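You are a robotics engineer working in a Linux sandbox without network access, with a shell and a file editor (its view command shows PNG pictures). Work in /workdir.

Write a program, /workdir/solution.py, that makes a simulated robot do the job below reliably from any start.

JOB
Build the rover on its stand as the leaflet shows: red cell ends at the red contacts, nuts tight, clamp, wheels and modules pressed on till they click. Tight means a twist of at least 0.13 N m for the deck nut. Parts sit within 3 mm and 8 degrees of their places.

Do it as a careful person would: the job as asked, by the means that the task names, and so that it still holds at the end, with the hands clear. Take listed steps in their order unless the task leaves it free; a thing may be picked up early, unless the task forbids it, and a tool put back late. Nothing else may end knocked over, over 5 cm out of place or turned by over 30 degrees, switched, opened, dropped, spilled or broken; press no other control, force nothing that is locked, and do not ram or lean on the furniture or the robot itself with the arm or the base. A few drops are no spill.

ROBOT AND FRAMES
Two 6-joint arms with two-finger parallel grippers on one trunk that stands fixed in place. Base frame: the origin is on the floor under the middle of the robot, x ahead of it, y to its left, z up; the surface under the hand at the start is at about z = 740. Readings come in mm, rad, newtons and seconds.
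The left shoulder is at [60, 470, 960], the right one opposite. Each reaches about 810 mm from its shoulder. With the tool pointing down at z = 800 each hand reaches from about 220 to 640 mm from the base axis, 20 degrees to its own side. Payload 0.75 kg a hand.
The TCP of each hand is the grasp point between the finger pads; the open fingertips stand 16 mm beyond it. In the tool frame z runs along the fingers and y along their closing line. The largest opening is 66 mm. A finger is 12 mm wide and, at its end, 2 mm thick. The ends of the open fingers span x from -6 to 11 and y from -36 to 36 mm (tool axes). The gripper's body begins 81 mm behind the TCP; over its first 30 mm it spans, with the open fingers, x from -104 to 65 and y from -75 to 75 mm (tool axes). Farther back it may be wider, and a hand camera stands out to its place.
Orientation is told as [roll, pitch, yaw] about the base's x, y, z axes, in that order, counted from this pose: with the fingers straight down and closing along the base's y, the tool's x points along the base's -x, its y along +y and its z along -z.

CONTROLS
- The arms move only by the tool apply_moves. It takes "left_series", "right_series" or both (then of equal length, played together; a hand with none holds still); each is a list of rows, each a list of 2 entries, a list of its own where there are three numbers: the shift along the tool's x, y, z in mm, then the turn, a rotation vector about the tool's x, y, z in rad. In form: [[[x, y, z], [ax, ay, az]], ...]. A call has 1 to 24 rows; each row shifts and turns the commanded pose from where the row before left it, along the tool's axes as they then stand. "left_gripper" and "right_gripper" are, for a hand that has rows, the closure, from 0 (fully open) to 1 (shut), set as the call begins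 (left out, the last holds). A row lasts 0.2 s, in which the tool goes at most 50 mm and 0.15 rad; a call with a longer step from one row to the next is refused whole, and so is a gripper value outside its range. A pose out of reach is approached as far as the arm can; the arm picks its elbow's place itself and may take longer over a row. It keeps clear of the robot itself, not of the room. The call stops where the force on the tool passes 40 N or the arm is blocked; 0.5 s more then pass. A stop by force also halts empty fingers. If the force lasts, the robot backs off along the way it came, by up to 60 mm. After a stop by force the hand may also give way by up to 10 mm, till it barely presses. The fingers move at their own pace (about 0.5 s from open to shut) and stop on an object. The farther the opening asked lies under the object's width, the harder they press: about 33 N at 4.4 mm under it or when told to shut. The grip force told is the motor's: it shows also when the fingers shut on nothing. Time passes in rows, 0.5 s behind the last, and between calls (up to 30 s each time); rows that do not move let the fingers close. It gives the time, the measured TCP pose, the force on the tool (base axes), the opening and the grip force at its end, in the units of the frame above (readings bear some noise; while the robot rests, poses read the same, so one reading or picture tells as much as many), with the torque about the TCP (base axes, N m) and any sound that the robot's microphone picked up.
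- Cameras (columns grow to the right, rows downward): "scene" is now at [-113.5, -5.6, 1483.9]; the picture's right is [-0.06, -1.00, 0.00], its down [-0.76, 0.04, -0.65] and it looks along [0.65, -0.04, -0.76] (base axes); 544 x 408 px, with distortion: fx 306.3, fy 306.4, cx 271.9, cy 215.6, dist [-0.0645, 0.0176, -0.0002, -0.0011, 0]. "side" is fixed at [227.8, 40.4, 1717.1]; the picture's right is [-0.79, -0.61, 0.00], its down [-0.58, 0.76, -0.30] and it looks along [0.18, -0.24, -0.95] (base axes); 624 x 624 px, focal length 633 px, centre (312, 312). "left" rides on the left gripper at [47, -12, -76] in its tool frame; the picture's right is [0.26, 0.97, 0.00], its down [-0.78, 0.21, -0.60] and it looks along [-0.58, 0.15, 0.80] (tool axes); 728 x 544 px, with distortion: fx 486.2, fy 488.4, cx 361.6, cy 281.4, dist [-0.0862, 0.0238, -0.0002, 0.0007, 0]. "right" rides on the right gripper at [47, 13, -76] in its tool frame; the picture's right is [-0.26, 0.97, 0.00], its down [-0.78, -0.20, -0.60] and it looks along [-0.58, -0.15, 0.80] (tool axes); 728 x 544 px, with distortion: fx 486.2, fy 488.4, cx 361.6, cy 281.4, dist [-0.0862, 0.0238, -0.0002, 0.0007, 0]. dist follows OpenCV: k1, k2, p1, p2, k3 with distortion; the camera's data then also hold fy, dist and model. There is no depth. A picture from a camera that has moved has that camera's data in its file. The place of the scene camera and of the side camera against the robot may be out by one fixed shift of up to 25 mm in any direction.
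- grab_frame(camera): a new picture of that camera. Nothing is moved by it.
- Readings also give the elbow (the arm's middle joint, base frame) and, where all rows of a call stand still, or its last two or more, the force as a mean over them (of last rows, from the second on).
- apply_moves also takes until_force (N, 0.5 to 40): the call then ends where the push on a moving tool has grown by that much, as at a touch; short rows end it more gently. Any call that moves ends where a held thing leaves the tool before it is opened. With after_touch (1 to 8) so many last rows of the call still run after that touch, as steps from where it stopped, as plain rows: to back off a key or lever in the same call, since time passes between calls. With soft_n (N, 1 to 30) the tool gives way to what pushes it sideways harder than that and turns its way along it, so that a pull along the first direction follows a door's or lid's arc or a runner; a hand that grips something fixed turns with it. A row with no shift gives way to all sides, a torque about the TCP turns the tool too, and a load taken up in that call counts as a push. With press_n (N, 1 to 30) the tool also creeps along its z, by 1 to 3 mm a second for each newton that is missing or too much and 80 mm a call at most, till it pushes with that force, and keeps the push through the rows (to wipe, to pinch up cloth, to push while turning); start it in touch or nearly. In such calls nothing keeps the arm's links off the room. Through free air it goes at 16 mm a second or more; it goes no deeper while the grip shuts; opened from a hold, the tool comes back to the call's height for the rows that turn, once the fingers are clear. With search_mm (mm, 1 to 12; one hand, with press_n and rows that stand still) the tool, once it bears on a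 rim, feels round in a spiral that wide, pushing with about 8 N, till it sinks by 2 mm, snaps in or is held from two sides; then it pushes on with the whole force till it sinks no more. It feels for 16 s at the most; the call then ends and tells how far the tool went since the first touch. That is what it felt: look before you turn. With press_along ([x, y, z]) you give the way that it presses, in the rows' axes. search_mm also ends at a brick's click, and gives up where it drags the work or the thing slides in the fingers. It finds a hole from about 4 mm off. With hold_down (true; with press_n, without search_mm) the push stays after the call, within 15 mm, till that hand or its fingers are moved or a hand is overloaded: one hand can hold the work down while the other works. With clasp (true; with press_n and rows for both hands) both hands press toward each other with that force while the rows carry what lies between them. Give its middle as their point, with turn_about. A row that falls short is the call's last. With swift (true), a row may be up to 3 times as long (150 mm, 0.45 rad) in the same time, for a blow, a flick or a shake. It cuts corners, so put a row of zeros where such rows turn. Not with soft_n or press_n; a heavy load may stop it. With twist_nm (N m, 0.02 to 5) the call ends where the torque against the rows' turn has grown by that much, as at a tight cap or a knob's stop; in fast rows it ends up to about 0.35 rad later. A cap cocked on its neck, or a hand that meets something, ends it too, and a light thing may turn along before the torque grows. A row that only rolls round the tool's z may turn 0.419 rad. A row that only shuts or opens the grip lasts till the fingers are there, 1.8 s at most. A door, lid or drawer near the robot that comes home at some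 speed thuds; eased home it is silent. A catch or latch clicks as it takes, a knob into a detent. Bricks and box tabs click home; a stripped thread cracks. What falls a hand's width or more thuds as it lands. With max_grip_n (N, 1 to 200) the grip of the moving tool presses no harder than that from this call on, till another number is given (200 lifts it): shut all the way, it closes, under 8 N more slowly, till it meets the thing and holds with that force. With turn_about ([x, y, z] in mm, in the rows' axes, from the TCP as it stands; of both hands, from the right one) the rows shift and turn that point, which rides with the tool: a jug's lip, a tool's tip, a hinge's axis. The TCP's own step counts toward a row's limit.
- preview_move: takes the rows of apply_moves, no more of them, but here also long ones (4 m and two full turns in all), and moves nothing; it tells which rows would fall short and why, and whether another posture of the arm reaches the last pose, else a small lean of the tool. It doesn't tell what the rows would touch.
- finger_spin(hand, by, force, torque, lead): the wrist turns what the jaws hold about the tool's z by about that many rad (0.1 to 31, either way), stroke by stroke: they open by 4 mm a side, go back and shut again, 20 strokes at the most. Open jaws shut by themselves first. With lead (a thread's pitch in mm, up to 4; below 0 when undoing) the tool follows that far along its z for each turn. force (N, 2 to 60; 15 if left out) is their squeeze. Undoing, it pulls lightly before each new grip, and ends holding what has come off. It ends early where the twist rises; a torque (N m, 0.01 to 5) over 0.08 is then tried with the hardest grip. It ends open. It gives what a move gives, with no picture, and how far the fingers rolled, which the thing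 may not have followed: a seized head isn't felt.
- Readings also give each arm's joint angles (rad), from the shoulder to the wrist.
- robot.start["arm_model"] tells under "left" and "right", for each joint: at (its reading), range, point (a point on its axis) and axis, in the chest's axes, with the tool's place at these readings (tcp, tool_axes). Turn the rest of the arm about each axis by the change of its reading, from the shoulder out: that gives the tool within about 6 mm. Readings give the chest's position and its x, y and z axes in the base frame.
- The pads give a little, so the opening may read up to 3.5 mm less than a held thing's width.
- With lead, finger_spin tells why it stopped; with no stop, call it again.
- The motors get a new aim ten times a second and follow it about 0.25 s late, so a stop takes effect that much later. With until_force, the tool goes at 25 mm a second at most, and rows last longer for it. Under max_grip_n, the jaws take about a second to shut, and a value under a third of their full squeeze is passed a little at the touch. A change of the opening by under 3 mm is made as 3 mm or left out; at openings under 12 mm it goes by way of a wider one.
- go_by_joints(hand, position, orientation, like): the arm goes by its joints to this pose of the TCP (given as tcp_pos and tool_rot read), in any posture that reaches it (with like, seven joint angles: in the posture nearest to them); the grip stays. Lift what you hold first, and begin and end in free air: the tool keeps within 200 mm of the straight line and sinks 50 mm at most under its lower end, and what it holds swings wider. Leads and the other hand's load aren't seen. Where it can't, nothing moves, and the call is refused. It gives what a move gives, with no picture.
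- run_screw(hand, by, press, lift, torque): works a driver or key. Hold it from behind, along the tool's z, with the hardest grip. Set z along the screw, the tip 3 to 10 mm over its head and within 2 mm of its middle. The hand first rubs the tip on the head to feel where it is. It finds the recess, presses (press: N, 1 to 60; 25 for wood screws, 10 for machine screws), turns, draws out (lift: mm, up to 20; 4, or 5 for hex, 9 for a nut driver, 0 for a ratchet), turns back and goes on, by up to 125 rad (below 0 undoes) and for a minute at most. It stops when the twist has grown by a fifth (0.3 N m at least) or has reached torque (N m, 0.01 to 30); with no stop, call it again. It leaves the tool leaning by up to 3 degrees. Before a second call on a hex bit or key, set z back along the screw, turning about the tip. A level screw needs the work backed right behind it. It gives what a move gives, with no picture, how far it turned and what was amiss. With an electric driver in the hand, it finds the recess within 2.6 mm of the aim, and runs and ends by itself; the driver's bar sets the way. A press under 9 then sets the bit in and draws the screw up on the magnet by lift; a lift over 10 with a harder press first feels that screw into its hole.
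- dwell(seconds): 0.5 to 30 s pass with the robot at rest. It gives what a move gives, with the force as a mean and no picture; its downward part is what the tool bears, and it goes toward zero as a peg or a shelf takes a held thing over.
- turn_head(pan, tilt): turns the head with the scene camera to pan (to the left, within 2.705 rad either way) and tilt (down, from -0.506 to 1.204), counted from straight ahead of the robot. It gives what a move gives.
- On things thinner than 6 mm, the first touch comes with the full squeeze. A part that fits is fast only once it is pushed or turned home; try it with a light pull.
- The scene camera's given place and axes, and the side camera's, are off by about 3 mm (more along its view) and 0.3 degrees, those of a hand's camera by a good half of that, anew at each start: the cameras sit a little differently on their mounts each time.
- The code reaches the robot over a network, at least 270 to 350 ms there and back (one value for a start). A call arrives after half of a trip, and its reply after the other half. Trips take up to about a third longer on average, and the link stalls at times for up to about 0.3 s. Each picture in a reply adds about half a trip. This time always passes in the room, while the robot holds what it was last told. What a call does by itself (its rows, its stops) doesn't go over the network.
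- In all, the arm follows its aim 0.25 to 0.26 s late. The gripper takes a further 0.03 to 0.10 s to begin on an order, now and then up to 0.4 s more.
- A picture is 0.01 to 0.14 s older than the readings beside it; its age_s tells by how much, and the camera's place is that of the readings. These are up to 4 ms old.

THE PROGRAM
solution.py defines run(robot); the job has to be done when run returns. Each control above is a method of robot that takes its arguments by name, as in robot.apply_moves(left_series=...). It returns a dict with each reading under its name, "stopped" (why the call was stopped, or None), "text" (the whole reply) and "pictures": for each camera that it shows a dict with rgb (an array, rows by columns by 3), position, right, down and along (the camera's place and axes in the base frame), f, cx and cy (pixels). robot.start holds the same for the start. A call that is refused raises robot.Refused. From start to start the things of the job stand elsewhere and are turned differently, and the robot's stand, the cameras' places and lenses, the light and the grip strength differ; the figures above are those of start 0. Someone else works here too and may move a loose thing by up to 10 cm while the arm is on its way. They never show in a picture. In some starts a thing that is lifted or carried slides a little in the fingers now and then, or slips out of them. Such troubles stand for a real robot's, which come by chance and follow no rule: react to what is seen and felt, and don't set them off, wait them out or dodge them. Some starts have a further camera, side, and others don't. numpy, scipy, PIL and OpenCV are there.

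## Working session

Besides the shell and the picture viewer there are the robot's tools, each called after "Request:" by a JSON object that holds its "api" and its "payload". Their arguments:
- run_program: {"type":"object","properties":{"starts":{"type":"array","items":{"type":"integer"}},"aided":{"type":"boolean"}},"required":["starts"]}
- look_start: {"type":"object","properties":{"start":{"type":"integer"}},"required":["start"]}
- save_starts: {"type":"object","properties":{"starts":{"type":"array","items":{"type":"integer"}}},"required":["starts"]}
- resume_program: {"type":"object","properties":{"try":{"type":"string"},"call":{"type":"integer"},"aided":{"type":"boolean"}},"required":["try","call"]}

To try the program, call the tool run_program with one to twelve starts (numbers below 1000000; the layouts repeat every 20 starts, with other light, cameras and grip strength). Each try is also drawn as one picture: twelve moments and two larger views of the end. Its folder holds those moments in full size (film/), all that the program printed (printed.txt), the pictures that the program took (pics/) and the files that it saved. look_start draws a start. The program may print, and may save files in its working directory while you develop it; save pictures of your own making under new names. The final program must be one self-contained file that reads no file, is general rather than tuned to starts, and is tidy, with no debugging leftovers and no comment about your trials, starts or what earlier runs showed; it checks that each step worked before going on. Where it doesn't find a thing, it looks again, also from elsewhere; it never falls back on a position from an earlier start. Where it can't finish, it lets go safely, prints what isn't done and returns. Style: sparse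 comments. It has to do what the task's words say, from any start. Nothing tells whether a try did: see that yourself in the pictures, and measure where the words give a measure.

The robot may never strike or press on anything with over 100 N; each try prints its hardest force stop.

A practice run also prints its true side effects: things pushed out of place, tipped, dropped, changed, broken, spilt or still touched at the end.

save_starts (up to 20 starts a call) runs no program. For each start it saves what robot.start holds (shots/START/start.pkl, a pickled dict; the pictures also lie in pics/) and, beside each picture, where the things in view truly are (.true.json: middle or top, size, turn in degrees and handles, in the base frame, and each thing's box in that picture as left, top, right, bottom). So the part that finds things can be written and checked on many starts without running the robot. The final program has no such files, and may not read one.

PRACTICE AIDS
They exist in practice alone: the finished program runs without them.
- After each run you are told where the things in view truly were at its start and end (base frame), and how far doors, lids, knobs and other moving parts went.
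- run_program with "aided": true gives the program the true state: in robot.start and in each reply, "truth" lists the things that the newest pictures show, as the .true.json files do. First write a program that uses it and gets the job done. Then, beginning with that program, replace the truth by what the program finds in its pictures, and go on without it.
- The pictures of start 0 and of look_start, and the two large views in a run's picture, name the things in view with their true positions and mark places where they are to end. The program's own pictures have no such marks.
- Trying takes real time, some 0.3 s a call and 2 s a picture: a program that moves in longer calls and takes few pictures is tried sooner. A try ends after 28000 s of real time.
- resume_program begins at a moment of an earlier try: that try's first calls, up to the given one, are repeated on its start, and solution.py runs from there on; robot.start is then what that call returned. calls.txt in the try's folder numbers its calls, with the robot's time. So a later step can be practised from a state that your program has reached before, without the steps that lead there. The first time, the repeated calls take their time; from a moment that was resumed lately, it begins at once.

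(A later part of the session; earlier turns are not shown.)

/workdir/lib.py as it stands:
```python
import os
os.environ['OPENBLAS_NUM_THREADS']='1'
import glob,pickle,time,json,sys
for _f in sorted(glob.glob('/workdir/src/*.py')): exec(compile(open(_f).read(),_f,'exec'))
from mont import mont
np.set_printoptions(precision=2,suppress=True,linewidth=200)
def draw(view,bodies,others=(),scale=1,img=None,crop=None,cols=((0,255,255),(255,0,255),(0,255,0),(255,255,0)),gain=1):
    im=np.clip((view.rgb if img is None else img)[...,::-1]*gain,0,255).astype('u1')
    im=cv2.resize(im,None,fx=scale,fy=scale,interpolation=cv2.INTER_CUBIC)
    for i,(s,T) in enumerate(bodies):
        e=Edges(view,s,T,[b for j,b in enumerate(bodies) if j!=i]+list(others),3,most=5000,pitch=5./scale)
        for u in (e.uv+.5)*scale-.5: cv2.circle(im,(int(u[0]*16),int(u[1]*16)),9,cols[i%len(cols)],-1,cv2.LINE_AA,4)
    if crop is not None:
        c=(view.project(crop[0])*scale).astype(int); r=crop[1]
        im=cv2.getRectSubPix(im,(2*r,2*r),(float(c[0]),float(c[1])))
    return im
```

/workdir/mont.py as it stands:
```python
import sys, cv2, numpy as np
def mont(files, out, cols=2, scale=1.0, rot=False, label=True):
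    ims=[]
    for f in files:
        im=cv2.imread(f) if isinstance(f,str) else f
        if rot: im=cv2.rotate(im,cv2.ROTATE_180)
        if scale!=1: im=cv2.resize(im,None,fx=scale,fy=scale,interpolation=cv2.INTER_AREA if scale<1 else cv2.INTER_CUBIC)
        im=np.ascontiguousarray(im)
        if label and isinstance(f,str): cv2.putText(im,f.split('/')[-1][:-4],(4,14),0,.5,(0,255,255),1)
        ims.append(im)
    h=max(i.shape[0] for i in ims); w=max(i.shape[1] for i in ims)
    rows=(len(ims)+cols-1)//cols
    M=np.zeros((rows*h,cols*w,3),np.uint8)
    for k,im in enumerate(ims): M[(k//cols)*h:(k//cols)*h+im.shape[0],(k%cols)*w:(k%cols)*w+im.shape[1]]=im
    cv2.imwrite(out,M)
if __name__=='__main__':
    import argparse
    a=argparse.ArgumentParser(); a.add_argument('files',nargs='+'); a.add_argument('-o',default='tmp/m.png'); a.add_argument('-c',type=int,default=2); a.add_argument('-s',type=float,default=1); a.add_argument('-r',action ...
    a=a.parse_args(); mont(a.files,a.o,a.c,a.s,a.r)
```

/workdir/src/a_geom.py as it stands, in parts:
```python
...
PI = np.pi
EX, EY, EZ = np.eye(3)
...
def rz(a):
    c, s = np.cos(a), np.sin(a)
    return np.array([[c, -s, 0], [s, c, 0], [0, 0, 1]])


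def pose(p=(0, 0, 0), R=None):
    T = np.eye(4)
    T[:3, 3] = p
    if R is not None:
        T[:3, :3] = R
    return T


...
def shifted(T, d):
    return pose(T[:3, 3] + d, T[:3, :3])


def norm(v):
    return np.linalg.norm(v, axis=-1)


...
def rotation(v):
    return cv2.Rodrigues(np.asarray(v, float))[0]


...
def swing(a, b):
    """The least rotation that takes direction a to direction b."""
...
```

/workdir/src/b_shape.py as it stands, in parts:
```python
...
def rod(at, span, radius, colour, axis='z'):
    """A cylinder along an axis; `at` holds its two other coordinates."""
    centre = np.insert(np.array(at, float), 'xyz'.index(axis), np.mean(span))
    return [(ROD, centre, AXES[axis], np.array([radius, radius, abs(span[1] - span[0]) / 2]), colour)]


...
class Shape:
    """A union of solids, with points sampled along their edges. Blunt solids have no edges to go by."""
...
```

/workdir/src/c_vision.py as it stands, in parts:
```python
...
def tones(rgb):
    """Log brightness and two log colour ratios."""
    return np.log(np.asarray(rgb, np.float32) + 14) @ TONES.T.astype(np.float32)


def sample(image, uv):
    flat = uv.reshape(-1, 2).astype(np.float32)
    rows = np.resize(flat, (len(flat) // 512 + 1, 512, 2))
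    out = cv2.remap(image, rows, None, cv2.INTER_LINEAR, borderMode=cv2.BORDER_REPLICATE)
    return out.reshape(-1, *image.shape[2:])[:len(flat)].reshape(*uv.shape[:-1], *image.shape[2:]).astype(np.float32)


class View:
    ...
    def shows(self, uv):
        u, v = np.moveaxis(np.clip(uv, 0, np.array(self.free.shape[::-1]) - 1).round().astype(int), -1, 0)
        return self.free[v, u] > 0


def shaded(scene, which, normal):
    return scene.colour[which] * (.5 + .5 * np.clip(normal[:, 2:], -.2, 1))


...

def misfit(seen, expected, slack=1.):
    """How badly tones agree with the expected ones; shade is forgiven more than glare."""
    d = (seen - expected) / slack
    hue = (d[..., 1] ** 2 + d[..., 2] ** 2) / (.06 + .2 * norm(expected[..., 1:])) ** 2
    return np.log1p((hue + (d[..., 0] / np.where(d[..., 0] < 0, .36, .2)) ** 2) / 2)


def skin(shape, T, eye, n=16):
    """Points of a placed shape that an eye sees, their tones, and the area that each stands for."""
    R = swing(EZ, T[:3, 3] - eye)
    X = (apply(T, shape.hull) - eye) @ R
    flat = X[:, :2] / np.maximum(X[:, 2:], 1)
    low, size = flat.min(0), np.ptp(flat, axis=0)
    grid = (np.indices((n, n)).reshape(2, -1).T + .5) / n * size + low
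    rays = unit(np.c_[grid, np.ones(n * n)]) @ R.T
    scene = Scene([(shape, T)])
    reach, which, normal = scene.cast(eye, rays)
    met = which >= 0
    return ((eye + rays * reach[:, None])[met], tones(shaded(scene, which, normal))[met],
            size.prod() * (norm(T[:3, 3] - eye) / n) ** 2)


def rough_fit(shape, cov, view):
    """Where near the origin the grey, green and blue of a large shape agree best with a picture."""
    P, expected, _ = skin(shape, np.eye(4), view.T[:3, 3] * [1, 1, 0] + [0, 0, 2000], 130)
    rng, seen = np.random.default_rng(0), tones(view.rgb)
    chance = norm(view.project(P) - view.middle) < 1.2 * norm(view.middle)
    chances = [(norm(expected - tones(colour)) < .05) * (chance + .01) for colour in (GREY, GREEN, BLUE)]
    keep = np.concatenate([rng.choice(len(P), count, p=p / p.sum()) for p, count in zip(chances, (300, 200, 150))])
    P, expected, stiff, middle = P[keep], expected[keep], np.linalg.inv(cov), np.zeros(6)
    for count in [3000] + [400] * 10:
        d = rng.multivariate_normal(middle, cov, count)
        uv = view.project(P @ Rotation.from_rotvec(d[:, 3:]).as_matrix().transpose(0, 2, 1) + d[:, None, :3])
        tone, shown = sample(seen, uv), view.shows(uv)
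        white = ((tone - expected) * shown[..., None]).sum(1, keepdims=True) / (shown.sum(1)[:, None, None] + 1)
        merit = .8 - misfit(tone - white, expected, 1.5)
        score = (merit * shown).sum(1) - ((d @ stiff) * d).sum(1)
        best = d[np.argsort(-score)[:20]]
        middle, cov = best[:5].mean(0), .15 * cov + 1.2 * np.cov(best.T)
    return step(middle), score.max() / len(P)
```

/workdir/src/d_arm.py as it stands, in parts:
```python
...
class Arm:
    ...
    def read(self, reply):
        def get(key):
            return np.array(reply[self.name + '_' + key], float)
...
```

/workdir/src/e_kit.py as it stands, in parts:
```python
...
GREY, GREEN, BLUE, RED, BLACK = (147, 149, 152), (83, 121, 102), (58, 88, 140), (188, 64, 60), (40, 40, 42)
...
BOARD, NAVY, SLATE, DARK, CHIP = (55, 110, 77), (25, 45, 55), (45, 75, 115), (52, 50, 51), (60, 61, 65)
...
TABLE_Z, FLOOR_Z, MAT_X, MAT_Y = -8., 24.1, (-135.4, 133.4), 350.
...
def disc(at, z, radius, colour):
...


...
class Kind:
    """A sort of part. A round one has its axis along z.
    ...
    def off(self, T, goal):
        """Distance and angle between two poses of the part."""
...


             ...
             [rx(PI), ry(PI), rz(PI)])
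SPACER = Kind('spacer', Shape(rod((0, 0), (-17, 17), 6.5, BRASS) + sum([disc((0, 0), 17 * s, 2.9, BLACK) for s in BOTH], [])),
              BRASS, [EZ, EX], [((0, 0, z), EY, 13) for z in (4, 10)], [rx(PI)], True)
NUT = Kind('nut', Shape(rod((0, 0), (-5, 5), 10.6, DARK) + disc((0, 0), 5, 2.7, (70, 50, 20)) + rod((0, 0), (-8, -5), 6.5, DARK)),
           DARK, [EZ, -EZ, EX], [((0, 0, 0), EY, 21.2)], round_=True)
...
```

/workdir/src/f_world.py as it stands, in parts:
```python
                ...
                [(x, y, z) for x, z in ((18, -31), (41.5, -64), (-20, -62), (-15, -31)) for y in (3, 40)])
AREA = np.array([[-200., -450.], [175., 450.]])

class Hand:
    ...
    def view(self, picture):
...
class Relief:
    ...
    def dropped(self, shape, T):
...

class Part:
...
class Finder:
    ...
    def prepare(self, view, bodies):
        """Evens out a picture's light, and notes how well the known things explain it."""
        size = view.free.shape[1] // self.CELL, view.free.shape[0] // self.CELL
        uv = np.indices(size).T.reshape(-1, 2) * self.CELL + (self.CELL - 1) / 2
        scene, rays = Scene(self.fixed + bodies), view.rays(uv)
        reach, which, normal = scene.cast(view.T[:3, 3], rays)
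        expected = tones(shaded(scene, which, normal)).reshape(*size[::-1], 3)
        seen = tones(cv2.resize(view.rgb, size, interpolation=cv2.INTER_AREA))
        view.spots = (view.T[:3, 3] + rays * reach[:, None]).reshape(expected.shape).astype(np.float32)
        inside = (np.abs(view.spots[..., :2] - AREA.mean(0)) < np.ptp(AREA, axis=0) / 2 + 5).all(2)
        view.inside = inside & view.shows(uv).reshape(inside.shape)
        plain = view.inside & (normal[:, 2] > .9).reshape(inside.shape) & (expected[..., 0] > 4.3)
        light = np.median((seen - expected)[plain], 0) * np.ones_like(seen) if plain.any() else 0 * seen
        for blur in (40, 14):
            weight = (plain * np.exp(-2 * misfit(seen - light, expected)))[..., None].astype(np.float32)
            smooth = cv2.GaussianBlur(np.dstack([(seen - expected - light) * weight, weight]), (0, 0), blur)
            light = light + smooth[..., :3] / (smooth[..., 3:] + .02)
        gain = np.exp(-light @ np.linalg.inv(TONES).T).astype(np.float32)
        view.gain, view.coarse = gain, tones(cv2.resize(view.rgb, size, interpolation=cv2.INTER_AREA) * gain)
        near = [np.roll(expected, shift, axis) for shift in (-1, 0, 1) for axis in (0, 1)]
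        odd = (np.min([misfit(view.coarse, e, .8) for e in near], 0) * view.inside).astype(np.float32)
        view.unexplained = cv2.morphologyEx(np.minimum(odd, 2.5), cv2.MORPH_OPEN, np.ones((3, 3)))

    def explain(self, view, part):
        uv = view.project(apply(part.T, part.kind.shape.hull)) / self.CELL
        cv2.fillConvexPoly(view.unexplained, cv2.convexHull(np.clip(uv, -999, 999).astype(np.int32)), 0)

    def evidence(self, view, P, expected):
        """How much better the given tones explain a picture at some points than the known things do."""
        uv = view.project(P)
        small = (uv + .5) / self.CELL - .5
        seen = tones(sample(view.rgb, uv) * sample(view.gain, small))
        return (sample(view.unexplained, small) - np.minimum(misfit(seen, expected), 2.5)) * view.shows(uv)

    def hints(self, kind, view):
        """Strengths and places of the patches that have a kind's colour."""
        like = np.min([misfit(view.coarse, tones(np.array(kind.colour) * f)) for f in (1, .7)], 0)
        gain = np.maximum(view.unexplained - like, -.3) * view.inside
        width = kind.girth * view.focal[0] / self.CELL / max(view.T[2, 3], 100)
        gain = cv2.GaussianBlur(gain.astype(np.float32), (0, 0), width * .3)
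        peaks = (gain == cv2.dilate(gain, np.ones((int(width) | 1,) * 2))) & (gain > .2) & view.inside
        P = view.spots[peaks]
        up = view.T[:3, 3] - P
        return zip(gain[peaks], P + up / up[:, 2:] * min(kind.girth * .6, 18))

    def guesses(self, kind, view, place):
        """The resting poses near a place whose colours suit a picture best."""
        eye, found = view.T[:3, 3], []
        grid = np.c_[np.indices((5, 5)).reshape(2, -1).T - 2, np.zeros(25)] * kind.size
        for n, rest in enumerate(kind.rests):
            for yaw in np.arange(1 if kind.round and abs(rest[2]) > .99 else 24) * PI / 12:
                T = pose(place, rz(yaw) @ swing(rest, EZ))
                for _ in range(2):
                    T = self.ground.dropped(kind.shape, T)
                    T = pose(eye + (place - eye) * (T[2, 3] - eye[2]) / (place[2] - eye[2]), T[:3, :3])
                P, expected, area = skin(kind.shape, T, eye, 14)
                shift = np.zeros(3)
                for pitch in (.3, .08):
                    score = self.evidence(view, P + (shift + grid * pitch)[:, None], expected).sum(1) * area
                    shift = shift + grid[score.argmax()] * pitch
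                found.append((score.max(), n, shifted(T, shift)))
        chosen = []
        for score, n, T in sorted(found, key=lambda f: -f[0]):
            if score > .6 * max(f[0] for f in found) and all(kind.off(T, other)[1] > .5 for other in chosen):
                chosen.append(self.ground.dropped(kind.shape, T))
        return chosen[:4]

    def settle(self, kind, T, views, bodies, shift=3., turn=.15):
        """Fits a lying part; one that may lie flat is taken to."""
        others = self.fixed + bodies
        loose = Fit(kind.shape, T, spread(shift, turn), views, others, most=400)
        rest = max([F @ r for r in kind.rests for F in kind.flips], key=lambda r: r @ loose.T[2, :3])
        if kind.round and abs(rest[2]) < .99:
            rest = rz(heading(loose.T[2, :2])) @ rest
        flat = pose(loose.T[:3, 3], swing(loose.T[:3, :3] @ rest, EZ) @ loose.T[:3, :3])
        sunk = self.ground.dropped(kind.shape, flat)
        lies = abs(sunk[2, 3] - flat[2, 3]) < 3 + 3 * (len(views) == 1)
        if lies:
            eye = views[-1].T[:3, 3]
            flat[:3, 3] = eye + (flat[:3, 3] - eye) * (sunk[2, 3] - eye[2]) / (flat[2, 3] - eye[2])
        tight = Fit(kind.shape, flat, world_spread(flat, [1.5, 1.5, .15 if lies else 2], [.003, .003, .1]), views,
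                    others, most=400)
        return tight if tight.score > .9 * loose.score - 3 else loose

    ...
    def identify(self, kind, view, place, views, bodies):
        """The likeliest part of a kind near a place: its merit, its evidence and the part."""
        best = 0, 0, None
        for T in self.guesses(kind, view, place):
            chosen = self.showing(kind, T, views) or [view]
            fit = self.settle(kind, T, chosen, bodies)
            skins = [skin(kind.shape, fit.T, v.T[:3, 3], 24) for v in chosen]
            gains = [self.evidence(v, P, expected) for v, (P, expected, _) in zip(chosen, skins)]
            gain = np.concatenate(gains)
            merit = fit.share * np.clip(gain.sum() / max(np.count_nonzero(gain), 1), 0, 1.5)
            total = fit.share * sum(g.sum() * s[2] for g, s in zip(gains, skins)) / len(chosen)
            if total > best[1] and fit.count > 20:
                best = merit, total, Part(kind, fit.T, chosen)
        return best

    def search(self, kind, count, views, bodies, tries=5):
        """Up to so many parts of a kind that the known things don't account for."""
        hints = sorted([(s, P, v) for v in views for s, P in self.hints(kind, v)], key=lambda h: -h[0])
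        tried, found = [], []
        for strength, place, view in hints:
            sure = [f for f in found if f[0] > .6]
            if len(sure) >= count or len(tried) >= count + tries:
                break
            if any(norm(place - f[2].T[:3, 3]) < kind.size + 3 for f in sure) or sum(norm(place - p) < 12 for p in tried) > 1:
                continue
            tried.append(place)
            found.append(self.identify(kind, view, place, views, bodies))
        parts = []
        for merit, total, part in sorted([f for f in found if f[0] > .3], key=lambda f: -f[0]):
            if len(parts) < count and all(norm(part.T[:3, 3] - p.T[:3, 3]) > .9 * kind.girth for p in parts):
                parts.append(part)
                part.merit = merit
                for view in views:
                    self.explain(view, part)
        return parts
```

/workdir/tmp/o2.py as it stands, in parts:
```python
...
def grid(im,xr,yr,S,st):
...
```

View /workdir/tmp/m.png

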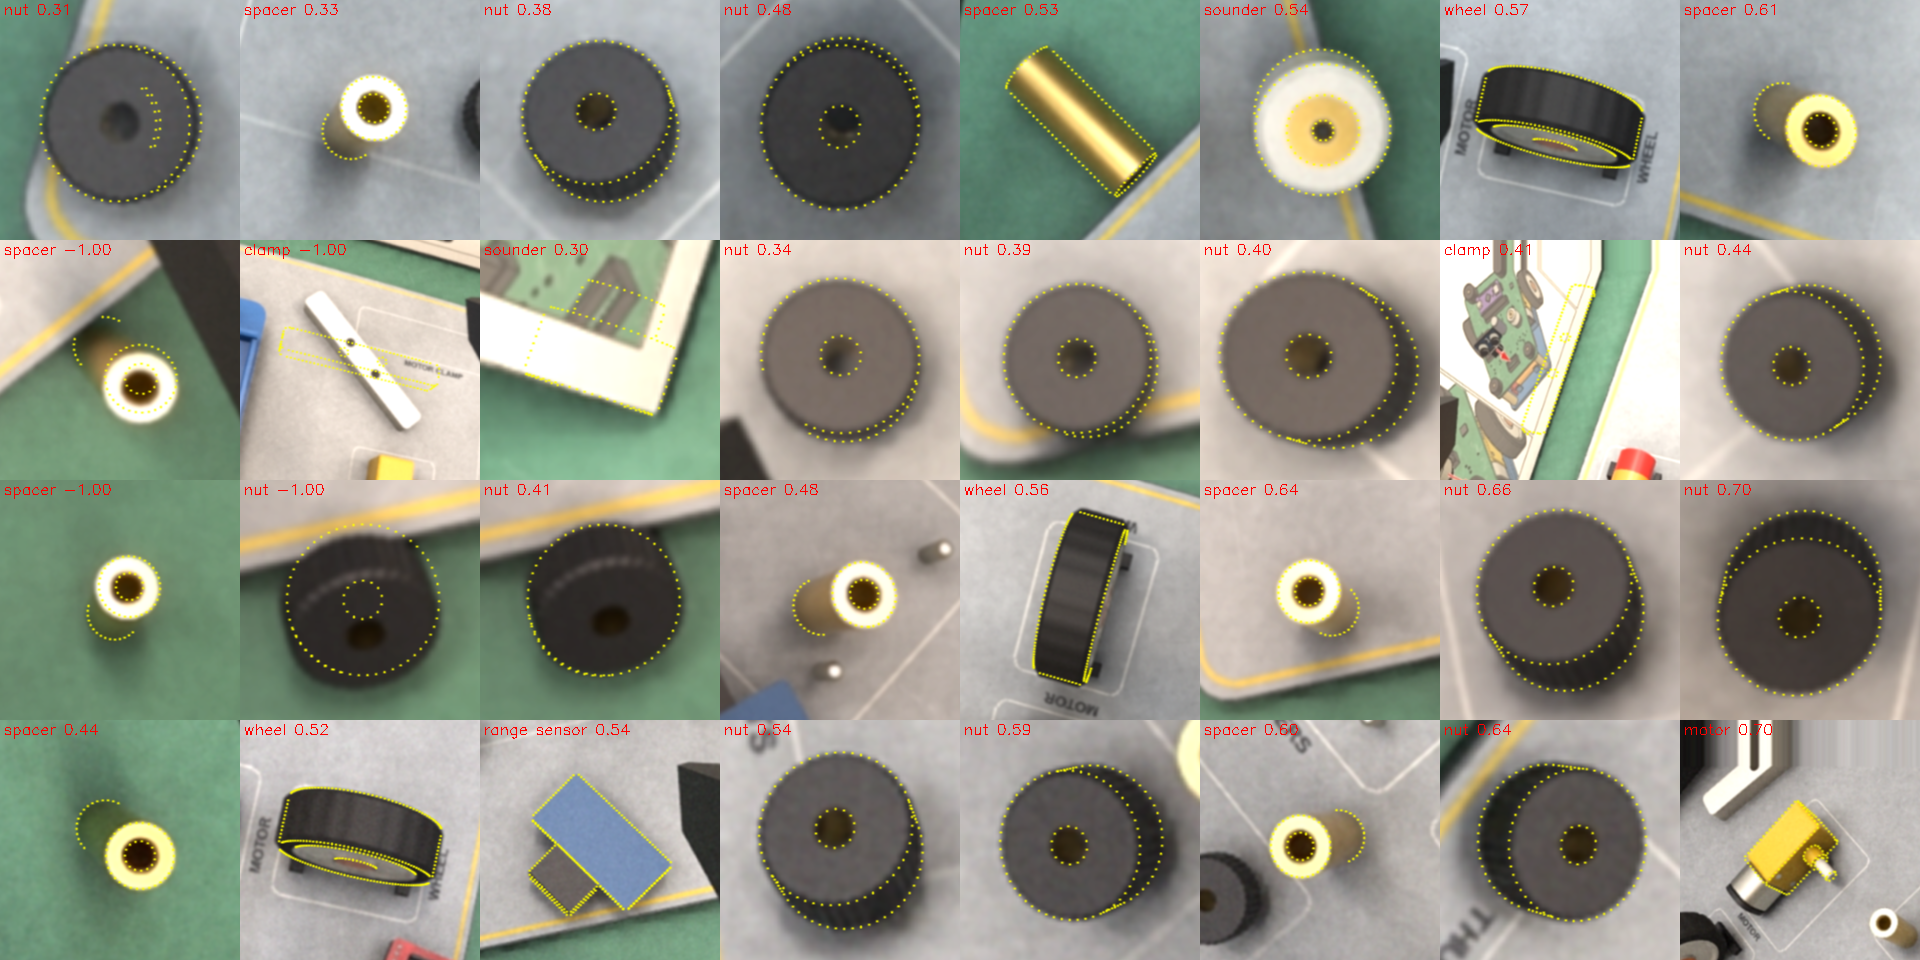

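```bash
cd /workdir && python3 - <<'E'
s=open('/workdir/src/c_vision.py').read()
s=s.replace('''    """Points of a placed shape that an eye sees, their tones, and the area that each stands for."""''','''    """Points of a placed shape that an eye sees, their colours, and the area that each stands for."""''')
s=s.replace("tones(shaded(scene, which, normal))[met],\n","shaded(scene, which, normal)[met],\n")
s=s.replace("""    rng, seen = np.random.default_rng(0), tones(view.rgb)
""","""    rng, seen, expected = np.random.default_rng(0), tones(view.rgb), tones(expected)
""")
s=s.replace('''def skin(''','''def unlikeness(seen, rgb):
    """Misfit of tones with a colour that may be paled by glare, or mirror the light if it is bright."""
    rgb = np.asarray(rgb, np.float32)
    mirror = np.where(rgb[..., :1] > 150, np.minimum(rgb * 2.2, 290), rgb * .7)
    return np.minimum(np.minimum(misfit(seen, tones(rgb)), 2.5),
                      .15 + np.minimum(misfit(seen, tones(rgb + 34)), misfit(seen, tones(mirror))))


def skin(''')
open('/workdir/src/c_vision.py','w').write(s)
s=open('/workdir/src/f_world.py').read()
s=s.replace("np.minimum(misfit(seen, expected), 2.5))","unlikeness(seen, expected))")
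s=s.replace("like = np.min([misfit(view.coarse, tones(np.array(kind.colour) * f)) for f in (1, .7)], 0)","like = np.min([unlikeness(view.coarse, np.array(kind.colour) * f) for f in (1, .6)], 0)")
s=s.replace("AREA = np.array([[-200., -450.], [175., 450.]])","AREA = np.array([[-198., -455.], [150., 455.]])")
a=s.index("        for n, rest in enumerate(kind.rests):\n            for yaw in np.arange(1 if kind.round and abs(rest[2]) > .99 else 24)"); b=s.index("    def settle(")
s=s[:a]+'''        leans = [np.eye(3)]
        for out, edge in ((EX, MAT_X[1]), (-EX, -MAT_X[0]), (EY, MAT_Y), (-EY, MAT_Y)):
            if -6 < place @ out - edge < kind.size + 4:
                leans += [rotation(np.cross(EZ, out) * a) for a in (.35, .7) if a * kind.girth < 18]
        for (n, rest), lean in itertools.product(enumerate(kind.rests), leans):
            for yaw in np.arange(1 if kind.round and abs(rest[2]) > .99 else 24) * PI / 12:
                if n and lean[2, 2] < 1 and kind.rests[n][2] < .99:
                    break
                T = pose(place, lean @ rz(yaw) @ swing(rest, EZ))
                for _ in range(2):
                    T = self.ground.dropped(kind.shape, T)
                    T = pose(eye + (place - eye) * (T[2, 3] - eye[2]) / (place[2] - eye[2]), T[:3, :3])
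                P, expected, area = skin(kind.shape, T, eye, 13)
                shift = np.zeros(3)
                for pitch in (.3, .08):
                    score = self.evidence(view, P + (shift + grid * pitch)[:, None], expected).sum(1) * area
                    shift = shift + grid[score.argmax()] * pitch
                found.append((score.max() * (1 - .05 * n), n, shifted(T, shift)))
        found.sort(key=lambda f: -f[0])
        chosen = []
        for score, n, T in found:
            if score > .6 * found[0][0] and all(kind.off(T, other)[1] > .33 for _, other in chosen):
                if sum(m == n for m, _ in chosen) < 3:
                    chosen.append((n, self.ground.dropped(kind.shape, T)))
        return chosen[:6]

'''+s[b:]
s=s.replace("        for T in self.guesses(kind, view, place):","        for n, T in self.guesses(kind, view, place):")
s=s.replace("total = fit.share * sum(g.sum() * s[2] for g, s in zip(gains, skins)) / len(chosen)","total = fit.share ** 2 * (1 - .05 * n) * sum(g.sum() * s[2] for g, s in zip(gains, skins)) / len(chosen)")
open('/workdir/src/f_world.py','w').write(s)
s=open('/workdir/src/e_kit.py').read()
s=s.replace("""NUT = Kind('nut', Shape(rod((0, 0), (-5, 5), 10.6, DARK) + disc((0, 0), 5, 2.7, (70, 50, 20)) + rod((0, 0), (-8, -5), 6.5, DARK)),""","""NUT = Kind('nut', Shape(rod((0, 0), (-5, 5), 10.6, DARK) + rod((0, 0), (-8, -5), 6.5, DARK)
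                        + sum([disc((0, 0), z, 2.7, (42, 32, 12)) for z in (-8, 5)], [])),""")
open('/workdir/src/e_kit.py','w').write(s)
E
./py tmp/w3.py 0 1 2 7 & ./py tmp/w3.py 3 4 5 6; wait
```

```text
015_start26 dec:0.78 mot:0.96,0.70 cel:1.05,1.03 con:1.02 dri:0.83 whe:0.77,0.57 ran:0.70 cla:0.91 sou:! spa:0.86,0.83,0.83,0.55 nut:0.92,0.78,0.77,0.70 9s
015_start31 dec:0.75 mot:0.69,0.63 cel:0.96,0.87 con:0.96 dri:0.88 whe:0.83,0.61 ran:0.73 cla:0.57 sou:! spa:0.99,0.69,0.65! nut:0.85,0.71,0.69,0.60 MISS spacer[  24. -264.   17.] 10s
015_start37 dec:0.73 mot:0.80,0.67 cel:1.09,1.02 con:0.94 dri:0.87 whe:0.73,0.52 ran:0.75 cla:0.46 sou:0.72 spa:0.87,0.76,0.63,0.54 nut:0.72,0.66,0.64,0.58 13s
015_start38 dec:0.72 mot:0.81,0.68 cel:1.04,0.91 con:0.84 dri:1.05 whe:0.82,0.69 ran:0.64 cla:0.84 sou:0.34 spa:0.88,0.84,0.67,0.61 nut:0.88,0.76,0.62,0.62 10s
014_start0 dec:0.66 mot:0.78,0.71 cel:1.09,1.04 con:0.81 dri:0.91 whe:0.76,0.63 ran:0.85 cla:0.92 sou:0.61 spa:0.77,0.74,0.57,0.49 nut:0.82,0.66,0.62,0.54 8s
014_start10 dec:0.72 mot:0.82,0.78 cel:0.99,0.79 con:0.84 dri:0.89 whe:0.74,0.66 ran:0.50 cla:! sou:! spa:0.88,0.85,0.70! nut:0.67,0.65,0.65,0.63 MISS spacer[  44. -358.    9.] MISS clamp[  73. -115.    5.] 13s
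015_start21 dec:0.71 mot:0.90,0.90 cel:1.06,1.02 con:0.88 dri:0.86 whe:0.84,0.62 ran:0.73 cla:0.94 sou:! spa:0.97,0.78,0.64! nut:0.88,0.86,0.85,0.83 MISS spacer[  -4. -402.    9.] 10s
015_start39 dec:0.68 mot:0.69,0.67 cel:0.87,0.86 con:0.87 dri:0.92 whe:0.84,0.50 ran:0.72 cla:0.58 sou:0.84 spa:0.91,0.87,0.63,0.53 nut:1.01,0.81,0.75,0.72 11s
```

View /workdir/tmp/m.png

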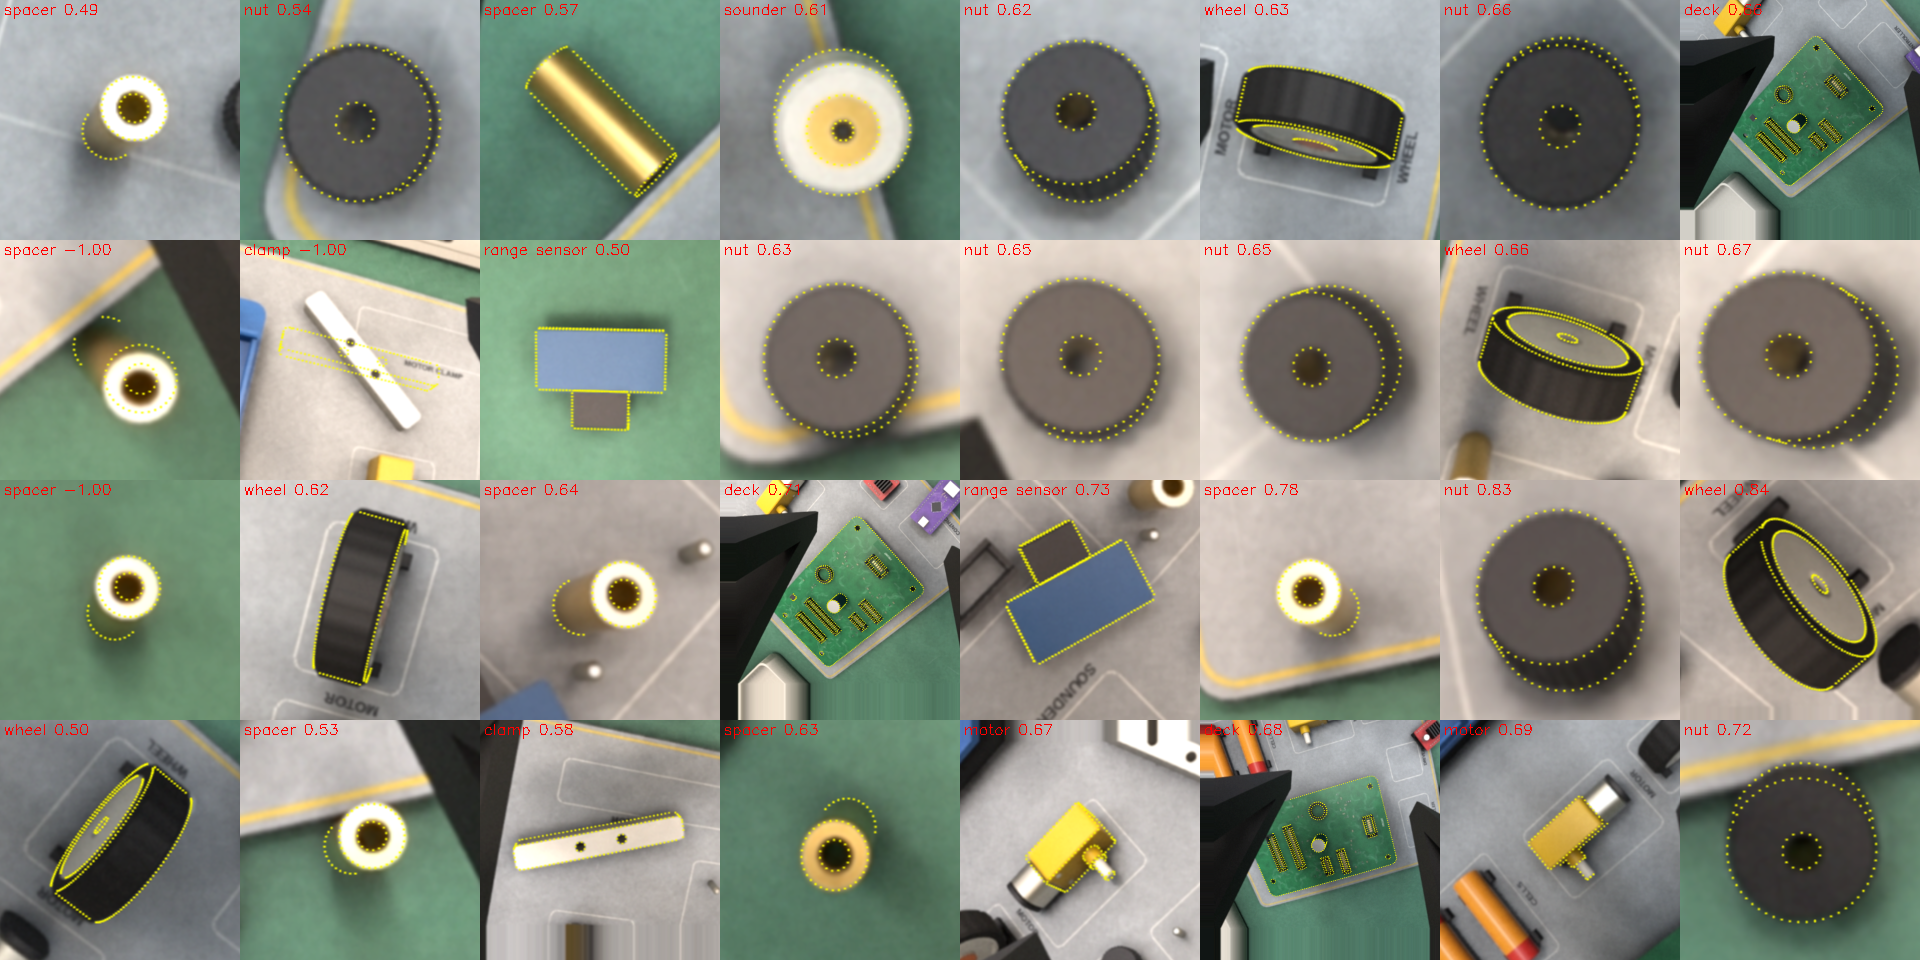

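```bash
cd /workdir && python3 - <<'E'
s=open('/workdir/src/c_vision.py').read()
a=s.index("def misfit"); b=s.index("def skin(")
s=s[:a]+'''def misfit(seen, expected, hue=.06, darker=.36, brighter=.2):
    """How badly tones agree with the expected ones."""
    d = seen - expected
    off = (d[..., 1] ** 2 + d[..., 2] ** 2) / (hue + .2 * norm(expected[..., 1:])) ** 2
    return np.log1p((off + (d[..., 0] / np.where(d[..., 0] < 0, darker, brighter)) ** 2) / 2)


def unlikeness(seen, rgb, white):
    """Misfit of tones with a colour that may be paled by glare, or mirror the light if it is bright."""
    rgb = np.asarray(rgb, np.float32)
    plain, pale, mirror = (misfit(seen, tones(np.minimum(c, white)))
                           for c in (rgb, rgb + 34, rgb * np.where(rgb[..., :1] > 150, 2.3, .7)))
    return np.minimum(np.minimum(plain, 2.5), .15 + np.minimum(pale, mirror))


'''+s[b:]
s=s.replace("misfit(tone - white, expected, 1.5)","misfit(tone - white, expected, .12, .5, .3)")
open('/workdir/src/c_vision.py','w').write(s)
s=open('/workdir/src/f_world.py').read()
s=s.replace("""        seen = tones(sample(view.rgb, uv) * sample(view.gain, small))
        return (sample(view.unexplained, small) - unlikeness(seen, expected)) * view.shows(uv)""","""        gain = sample(view.gain, small)
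        unlike = unlikeness(tones(sample(view.rgb, uv) * gain), expected, 240 * gain)
        return np.maximum(sample(view.unexplained, small) - unlike, -.8) * view.shows(uv)""")
s=s.replace("unlikeness(view.coarse, np.array(kind.colour) * f)","unlikeness(view.coarse, np.array(kind.colour) * f, 240 * view.gain)")
s=s.replace("misfit(view.coarse, e, .8)","misfit(view.coarse, e, .045, .3, .09)")
s=s.replace("""        inside = (np.abs(view.spots[..., :2] - AREA.mean(0)) < np.ptp(AREA, axis=0) / 2 + 5).all(2)
""","""        x, y = view.spots[..., 0], np.abs(view.spots[..., 1])
        inside = (x > AREA[0, 0]) & (y < AREA[1, 1]) & (x < AREA[1, 0] + 35 * (view.spots[..., 1] < -250))
""")
s=s.replace("""        cv2.fillConvexPoly(view.unexplained, cv2.convexHull(np.clip(uv, -999, 999).astype(np.int32)), 0)
""","""        hull = cv2.convexHull(np.clip(uv, -999, 999).astype(np.int32))
        cv2.fillConvexPoly(view.unexplained, hull, 0)
        cv2.polylines(view.unexplained, [hull], True, 0, 3)
""")
s=s.replace("""            found.append(self.identify(kind, view, place, views, bodies))
""","""            found.append(self.identify(kind, view, place, views, bodies))
            if kind.name in DEBUG: print('   ', kind.name, round(strength, 2), place, '%.2f %.0f' % found[-1][:2])
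""").replace("f[0] > .6]","f[0] > .5]")
open('/workdir/src/f_world.py','w').write(s)
s=open('/workdir/lib.py').read()
s=s.replace("from mont import","DEBUG=os.environ.get('DBG','').split(',')\nfrom mont import")
open('/workdir/lib.py','w').write(s)
E
DBG=sounder,spacer,clamp ./py tmp/w3.py 1 2 4
```

```text
    clamp 1.98 [  55.96 -133.49    8.46] 0.62 679
    sounder 1.14 [  91.22 -313.82   13.2 ] 0.42 72
    sounder 0.89 [-26.97 -11.18  37.3 ] 0.00 0
    sounder 0.79 [  90.91 -310.85   13.2 ] 0.42 72
    sounder 0.63 [-17.38 -50.63  37.3 ] 0.00 0
    sounder 0.63 [ -37.78 -274.27   13.2 ] 0.07 6
    sounder 0.61 [  43.64 -366.59    5.2 ] 0.00 0
    spacer 1.94 [-103.12 -201.43    7.8 ] 0.78 163
    spacer 1.91 [ -42.84 -317.43    7.8 ] 0.88 178
    spacer 1.9 [ 108.2  -266.58    7.8 ] 0.85 158
    spacer 1.89 [  41.29 -370.84   -0.2 ] 0.25 19
    spacer 1.39 [  43.47 -363.36   -0.2 ] 0.25 19
    spacer 1.2 [  40.9  -356.35   -0.2 ] 0.25 19
    spacer 1.03 [  47.63 -350.13    7.8 ] 0.25 19
    spacer 0.46 [ 81.83 195.21   7.8 ] 0.00 0
    spacer 0.39 [125.65 118.35   7.8 ] 0.00 0
014_start10 dec:0.72 mot:0.82,0.80 cel:0.99,0.78 con:0.84 dri:0.89 whe:0.73,0.65 ran:0.46 cla:0.62 sou:0.42 spa:0.88,0.85,0.78! nut:0.65,0.62,0.62,0.61 MISS spacer[  44. -358.    9.] 15s
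    clamp 2.12 [ 90.46 -96.87   8.46] 0.52 327
    sounder 1.23 [ 151.27 -310.35    5.2 ] 0.74 172
    spacer 2.04 [ -94.32 -334.64    7.8 ] 0.78 129
    spacer 2.04 [  92.82 -258.63    7.8 ] 0.97 237
    spacer 1.95 [  40.17 -245.9     7.8 ] 0.65 86
    spacer 1.24 [  -0.52 -397.98   -0.2 ] 0.35 24
    spacer 0.87 [  70.32 -167.72    7.8 ] 0.00 0
    spacer 0.46 [  71.04 -164.43    7.8 ] 0.00 0
    spacer 0.29 [ -59.88 -361.75   -0.2 ] 0.02 1
    spacer 0.28 [ -94.26 -209.91    7.8 ] 0.00 0
015_start21 dec:0.71 mot:0.95,0.90 cel:1.06,1.03 con:0.88 dri:0.86 whe:0.82,0.61 ran:0.76 cla:0.52 sou:0.74 spa:0.97,0.78,0.65,0.35 nut:0.85,0.84,0.82,0.80 MISS clamp[  83. -127.    5.] 9s
    clamp 2.18 [ 161.49 -341.97    0.46] 0.00 0
    clamp 2.08 [  99.33 -162.27    8.46] 1.05 1206
    sounder 1.51 [ 161.31 -340.08    5.2 ] 0.74 152
    spacer 2.08 [ 107.66 -272.93    7.8 ] 0.99 196
    spacer 1.95 [  22.78 -264.25    7.8 ] 0.30 17
    spacer 1.94 [  90.27 -206.15    7.8 ] 0.74 111
    spacer 1.52 [  58.31 -417.02   -0.2 ] 0.56 57
    spacer 1.24 [  21.31 -261.82    7.8 ] 0.30 16
    spacer 0.59 [  17.77 -247.16    7.8 ] 0.00 0
    spacer 0.33 [-64.19  90.66   7.8 ] 0.00 0
    spacer 0.32 [105.54 -73.9    7.8 ] 0.00 0
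    spacer 0.27 [  16.12 -340.2     7.8 ] 0.00 0
015_start31 dec:0.75 mot:0.82,0.69 cel:0.96,0.87 con:0.96 dri:0.88 whe:0.82,0.60 ran:0.73 cla:1.05 sou:0.74 spa:0.99,0.74,0.56,0.30 nut:0.82,0.67,0.67,0.54 10s
```

```bash
cd /workdir && python3 - <<'E'
s=open('/workdir/src/f_world.py').read()
s=s.replace("f[0] > .5]","f[0] > .6]").replace("f[0] > .3], key","f[0] > .2], key").replace("AREA[1, 0] + 35 *","AREA[1, 0] + 45 *")
s=s.replace("for pitch in (.3, .08):","for pitch in (.35, .12, .04)[:2 + (kind.size > 40)]:")
s=s.replace("""                best = merit, total, Part(kind, fit.T, chosen)
""","""                best = merit, total, Part(kind, fit.T, chosen)
                if kind.name in DEBUG: print('      ', n, fit.T[:3, 3], fit.T[2, :3], '%.2f' % fit.share, np.array([g.sum() / max(np.count_nonzero(g), 1) for g in gains]))
""")
open('/workdir/src/f_world.py','w').write(s)
s=open('/workdir/src/e_kit.py').read()
s=s.replace("disc((0, 0), 17 * s, 2.9, BLACK)","disc((0, 0), 17 * s, 2.9, (45, 30, 8))")
open('/workdir/src/e_kit.py','w').write(s)
E
DBG=spacer,clamp ./py tmp/w3.py 1 2 | grep -v ' 0.00 0$'
```

```text
       0 [  72.12 -115.09    4.9 ] [-0. -0.  1.] 0.69 [0.79 1.1  0.85]
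    clamp 1.98 [  55.96 -133.49    8.46] 0.62 677
       0 [-105.93 -193.15   16.97] [-0. -0.  1.] 0.58 [1.88 1.4 ]
    spacer 1.94 [-103.12 -201.43    7.8 ] 0.87 213
       0 [ -40.9  -322.48   17.04] [ 0. -0.  1.] 0.62 [1.87 1.84]
    spacer 1.91 [ -42.84 -317.43    7.8 ] 0.93 208
       0 [ 106.17 -261.46   16.9 ] [ 0. -0.  1.] 0.61 [1.77 1.78 1.81]
    spacer 1.9 [ 108.2  -266.58    7.8 ] 0.92 207
       0 [  42.84 -359.25    9.01] [-0. -0.  1.] 0.36 [0.81 1.29 0.97]
       0 [  42.86 -359.24    9.  ] [-0. -0.  1.] 0.37 [1.29 0.81 0.96]
    spacer 1.89 [  41.29 -370.84   -0.2 ] 0.38 37
       0 [  42.84 -359.19    9.  ] [-0.  0.  1.] 0.36 [0.82 0.97 1.29]
    spacer 1.39 [  43.47 -363.36   -0.2 ] 0.37 35
       0 [  42.84 -359.2     9.  ] [-0.  0.  1.] 0.36 [0.82 0.97 1.29]
       0 [  42.84 -359.19    9.  ] [-0.  0.  1.] 0.36 [0.82 0.97 1.29]
    spacer 1.2 [  40.9  -356.35   -0.2 ] 0.37 36
       0 [  42.84 -359.19    9.  ] [-0.  0.  1.] 0.36 [0.82 1.29 0.97]
    spacer 1.03 [  47.63 -350.13    7.8 ] 0.37 35
       0 [ 80.93 195.96  17.  ] [0. 0. 1.] 0.02 [0.05]
014_start10 dec:0.72 mot:0.82,0.79 cel:0.99,0.78 con:0.85 dri:0.89 whe:0.72,0.65 ran:0.46 cla:0.62 sou:0.42 spa:0.93,0.92,0.87,0.38 nut:0.65,0.62,0.62,0.61 15s
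       1 [  83.61 -113.11    2.97] [ 1.  0. -0.] 0.33 [1.15 1.46]
       0 [  88.33 -103.81    5.01] [ 0. -0.  1.] 0.47 [0.9  1.27]
    clamp 2.12 [ 90.46 -96.87   8.46] 0.52 332
       0 [  82.1  -127.02    5.01] [ 0. -0.  1.] 0.82 [1.68 1.39 1.89]
    clamp 2.01 [  82.06 -126.23    8.46] 1.23 1059
       0 [ -97.92 -333.52   17.06] [-0.  0.  1.] 0.56 [1.78 1.99 1.44]
    spacer 2.04 [ -94.32 -334.64    7.8 ] 0.84 160
       0 [  91.2  -256.38   16.9 ] [0. 0. 1.] 0.65 [1.9  1.94 1.96]
    spacer 2.04 [  92.82 -258.63    7.8 ] 0.98 259
       0 [  41.1  -242.31   16.94] [-0. -0.  1.] 0.46 [1.98 1.52 1.1 ]
    spacer 1.95 [  40.17 -245.9     7.8 ] 0.69 107
       0 [  -4.65 -402.22    9.  ] [-0. -0.  1.] 0.42 [1.12]
    spacer 1.24 [  -0.52 -397.98   -0.2 ] 0.47 44
       0 [ -61.31 -361.99    9.  ] [ 0. -0.  1.] 0.05 [0.02 0.04]
015_start21 dec:0.71 mot:0.95,0.90 cel:1.06,1.03 con:0.88 dri:0.86 whe:0.82,0.61 ran:0.73 cla:1.23 sou:0.73 spa:0.98,0.84,0.69,0.47 nut:0.85,0.84,0.82,0.80 10s
```

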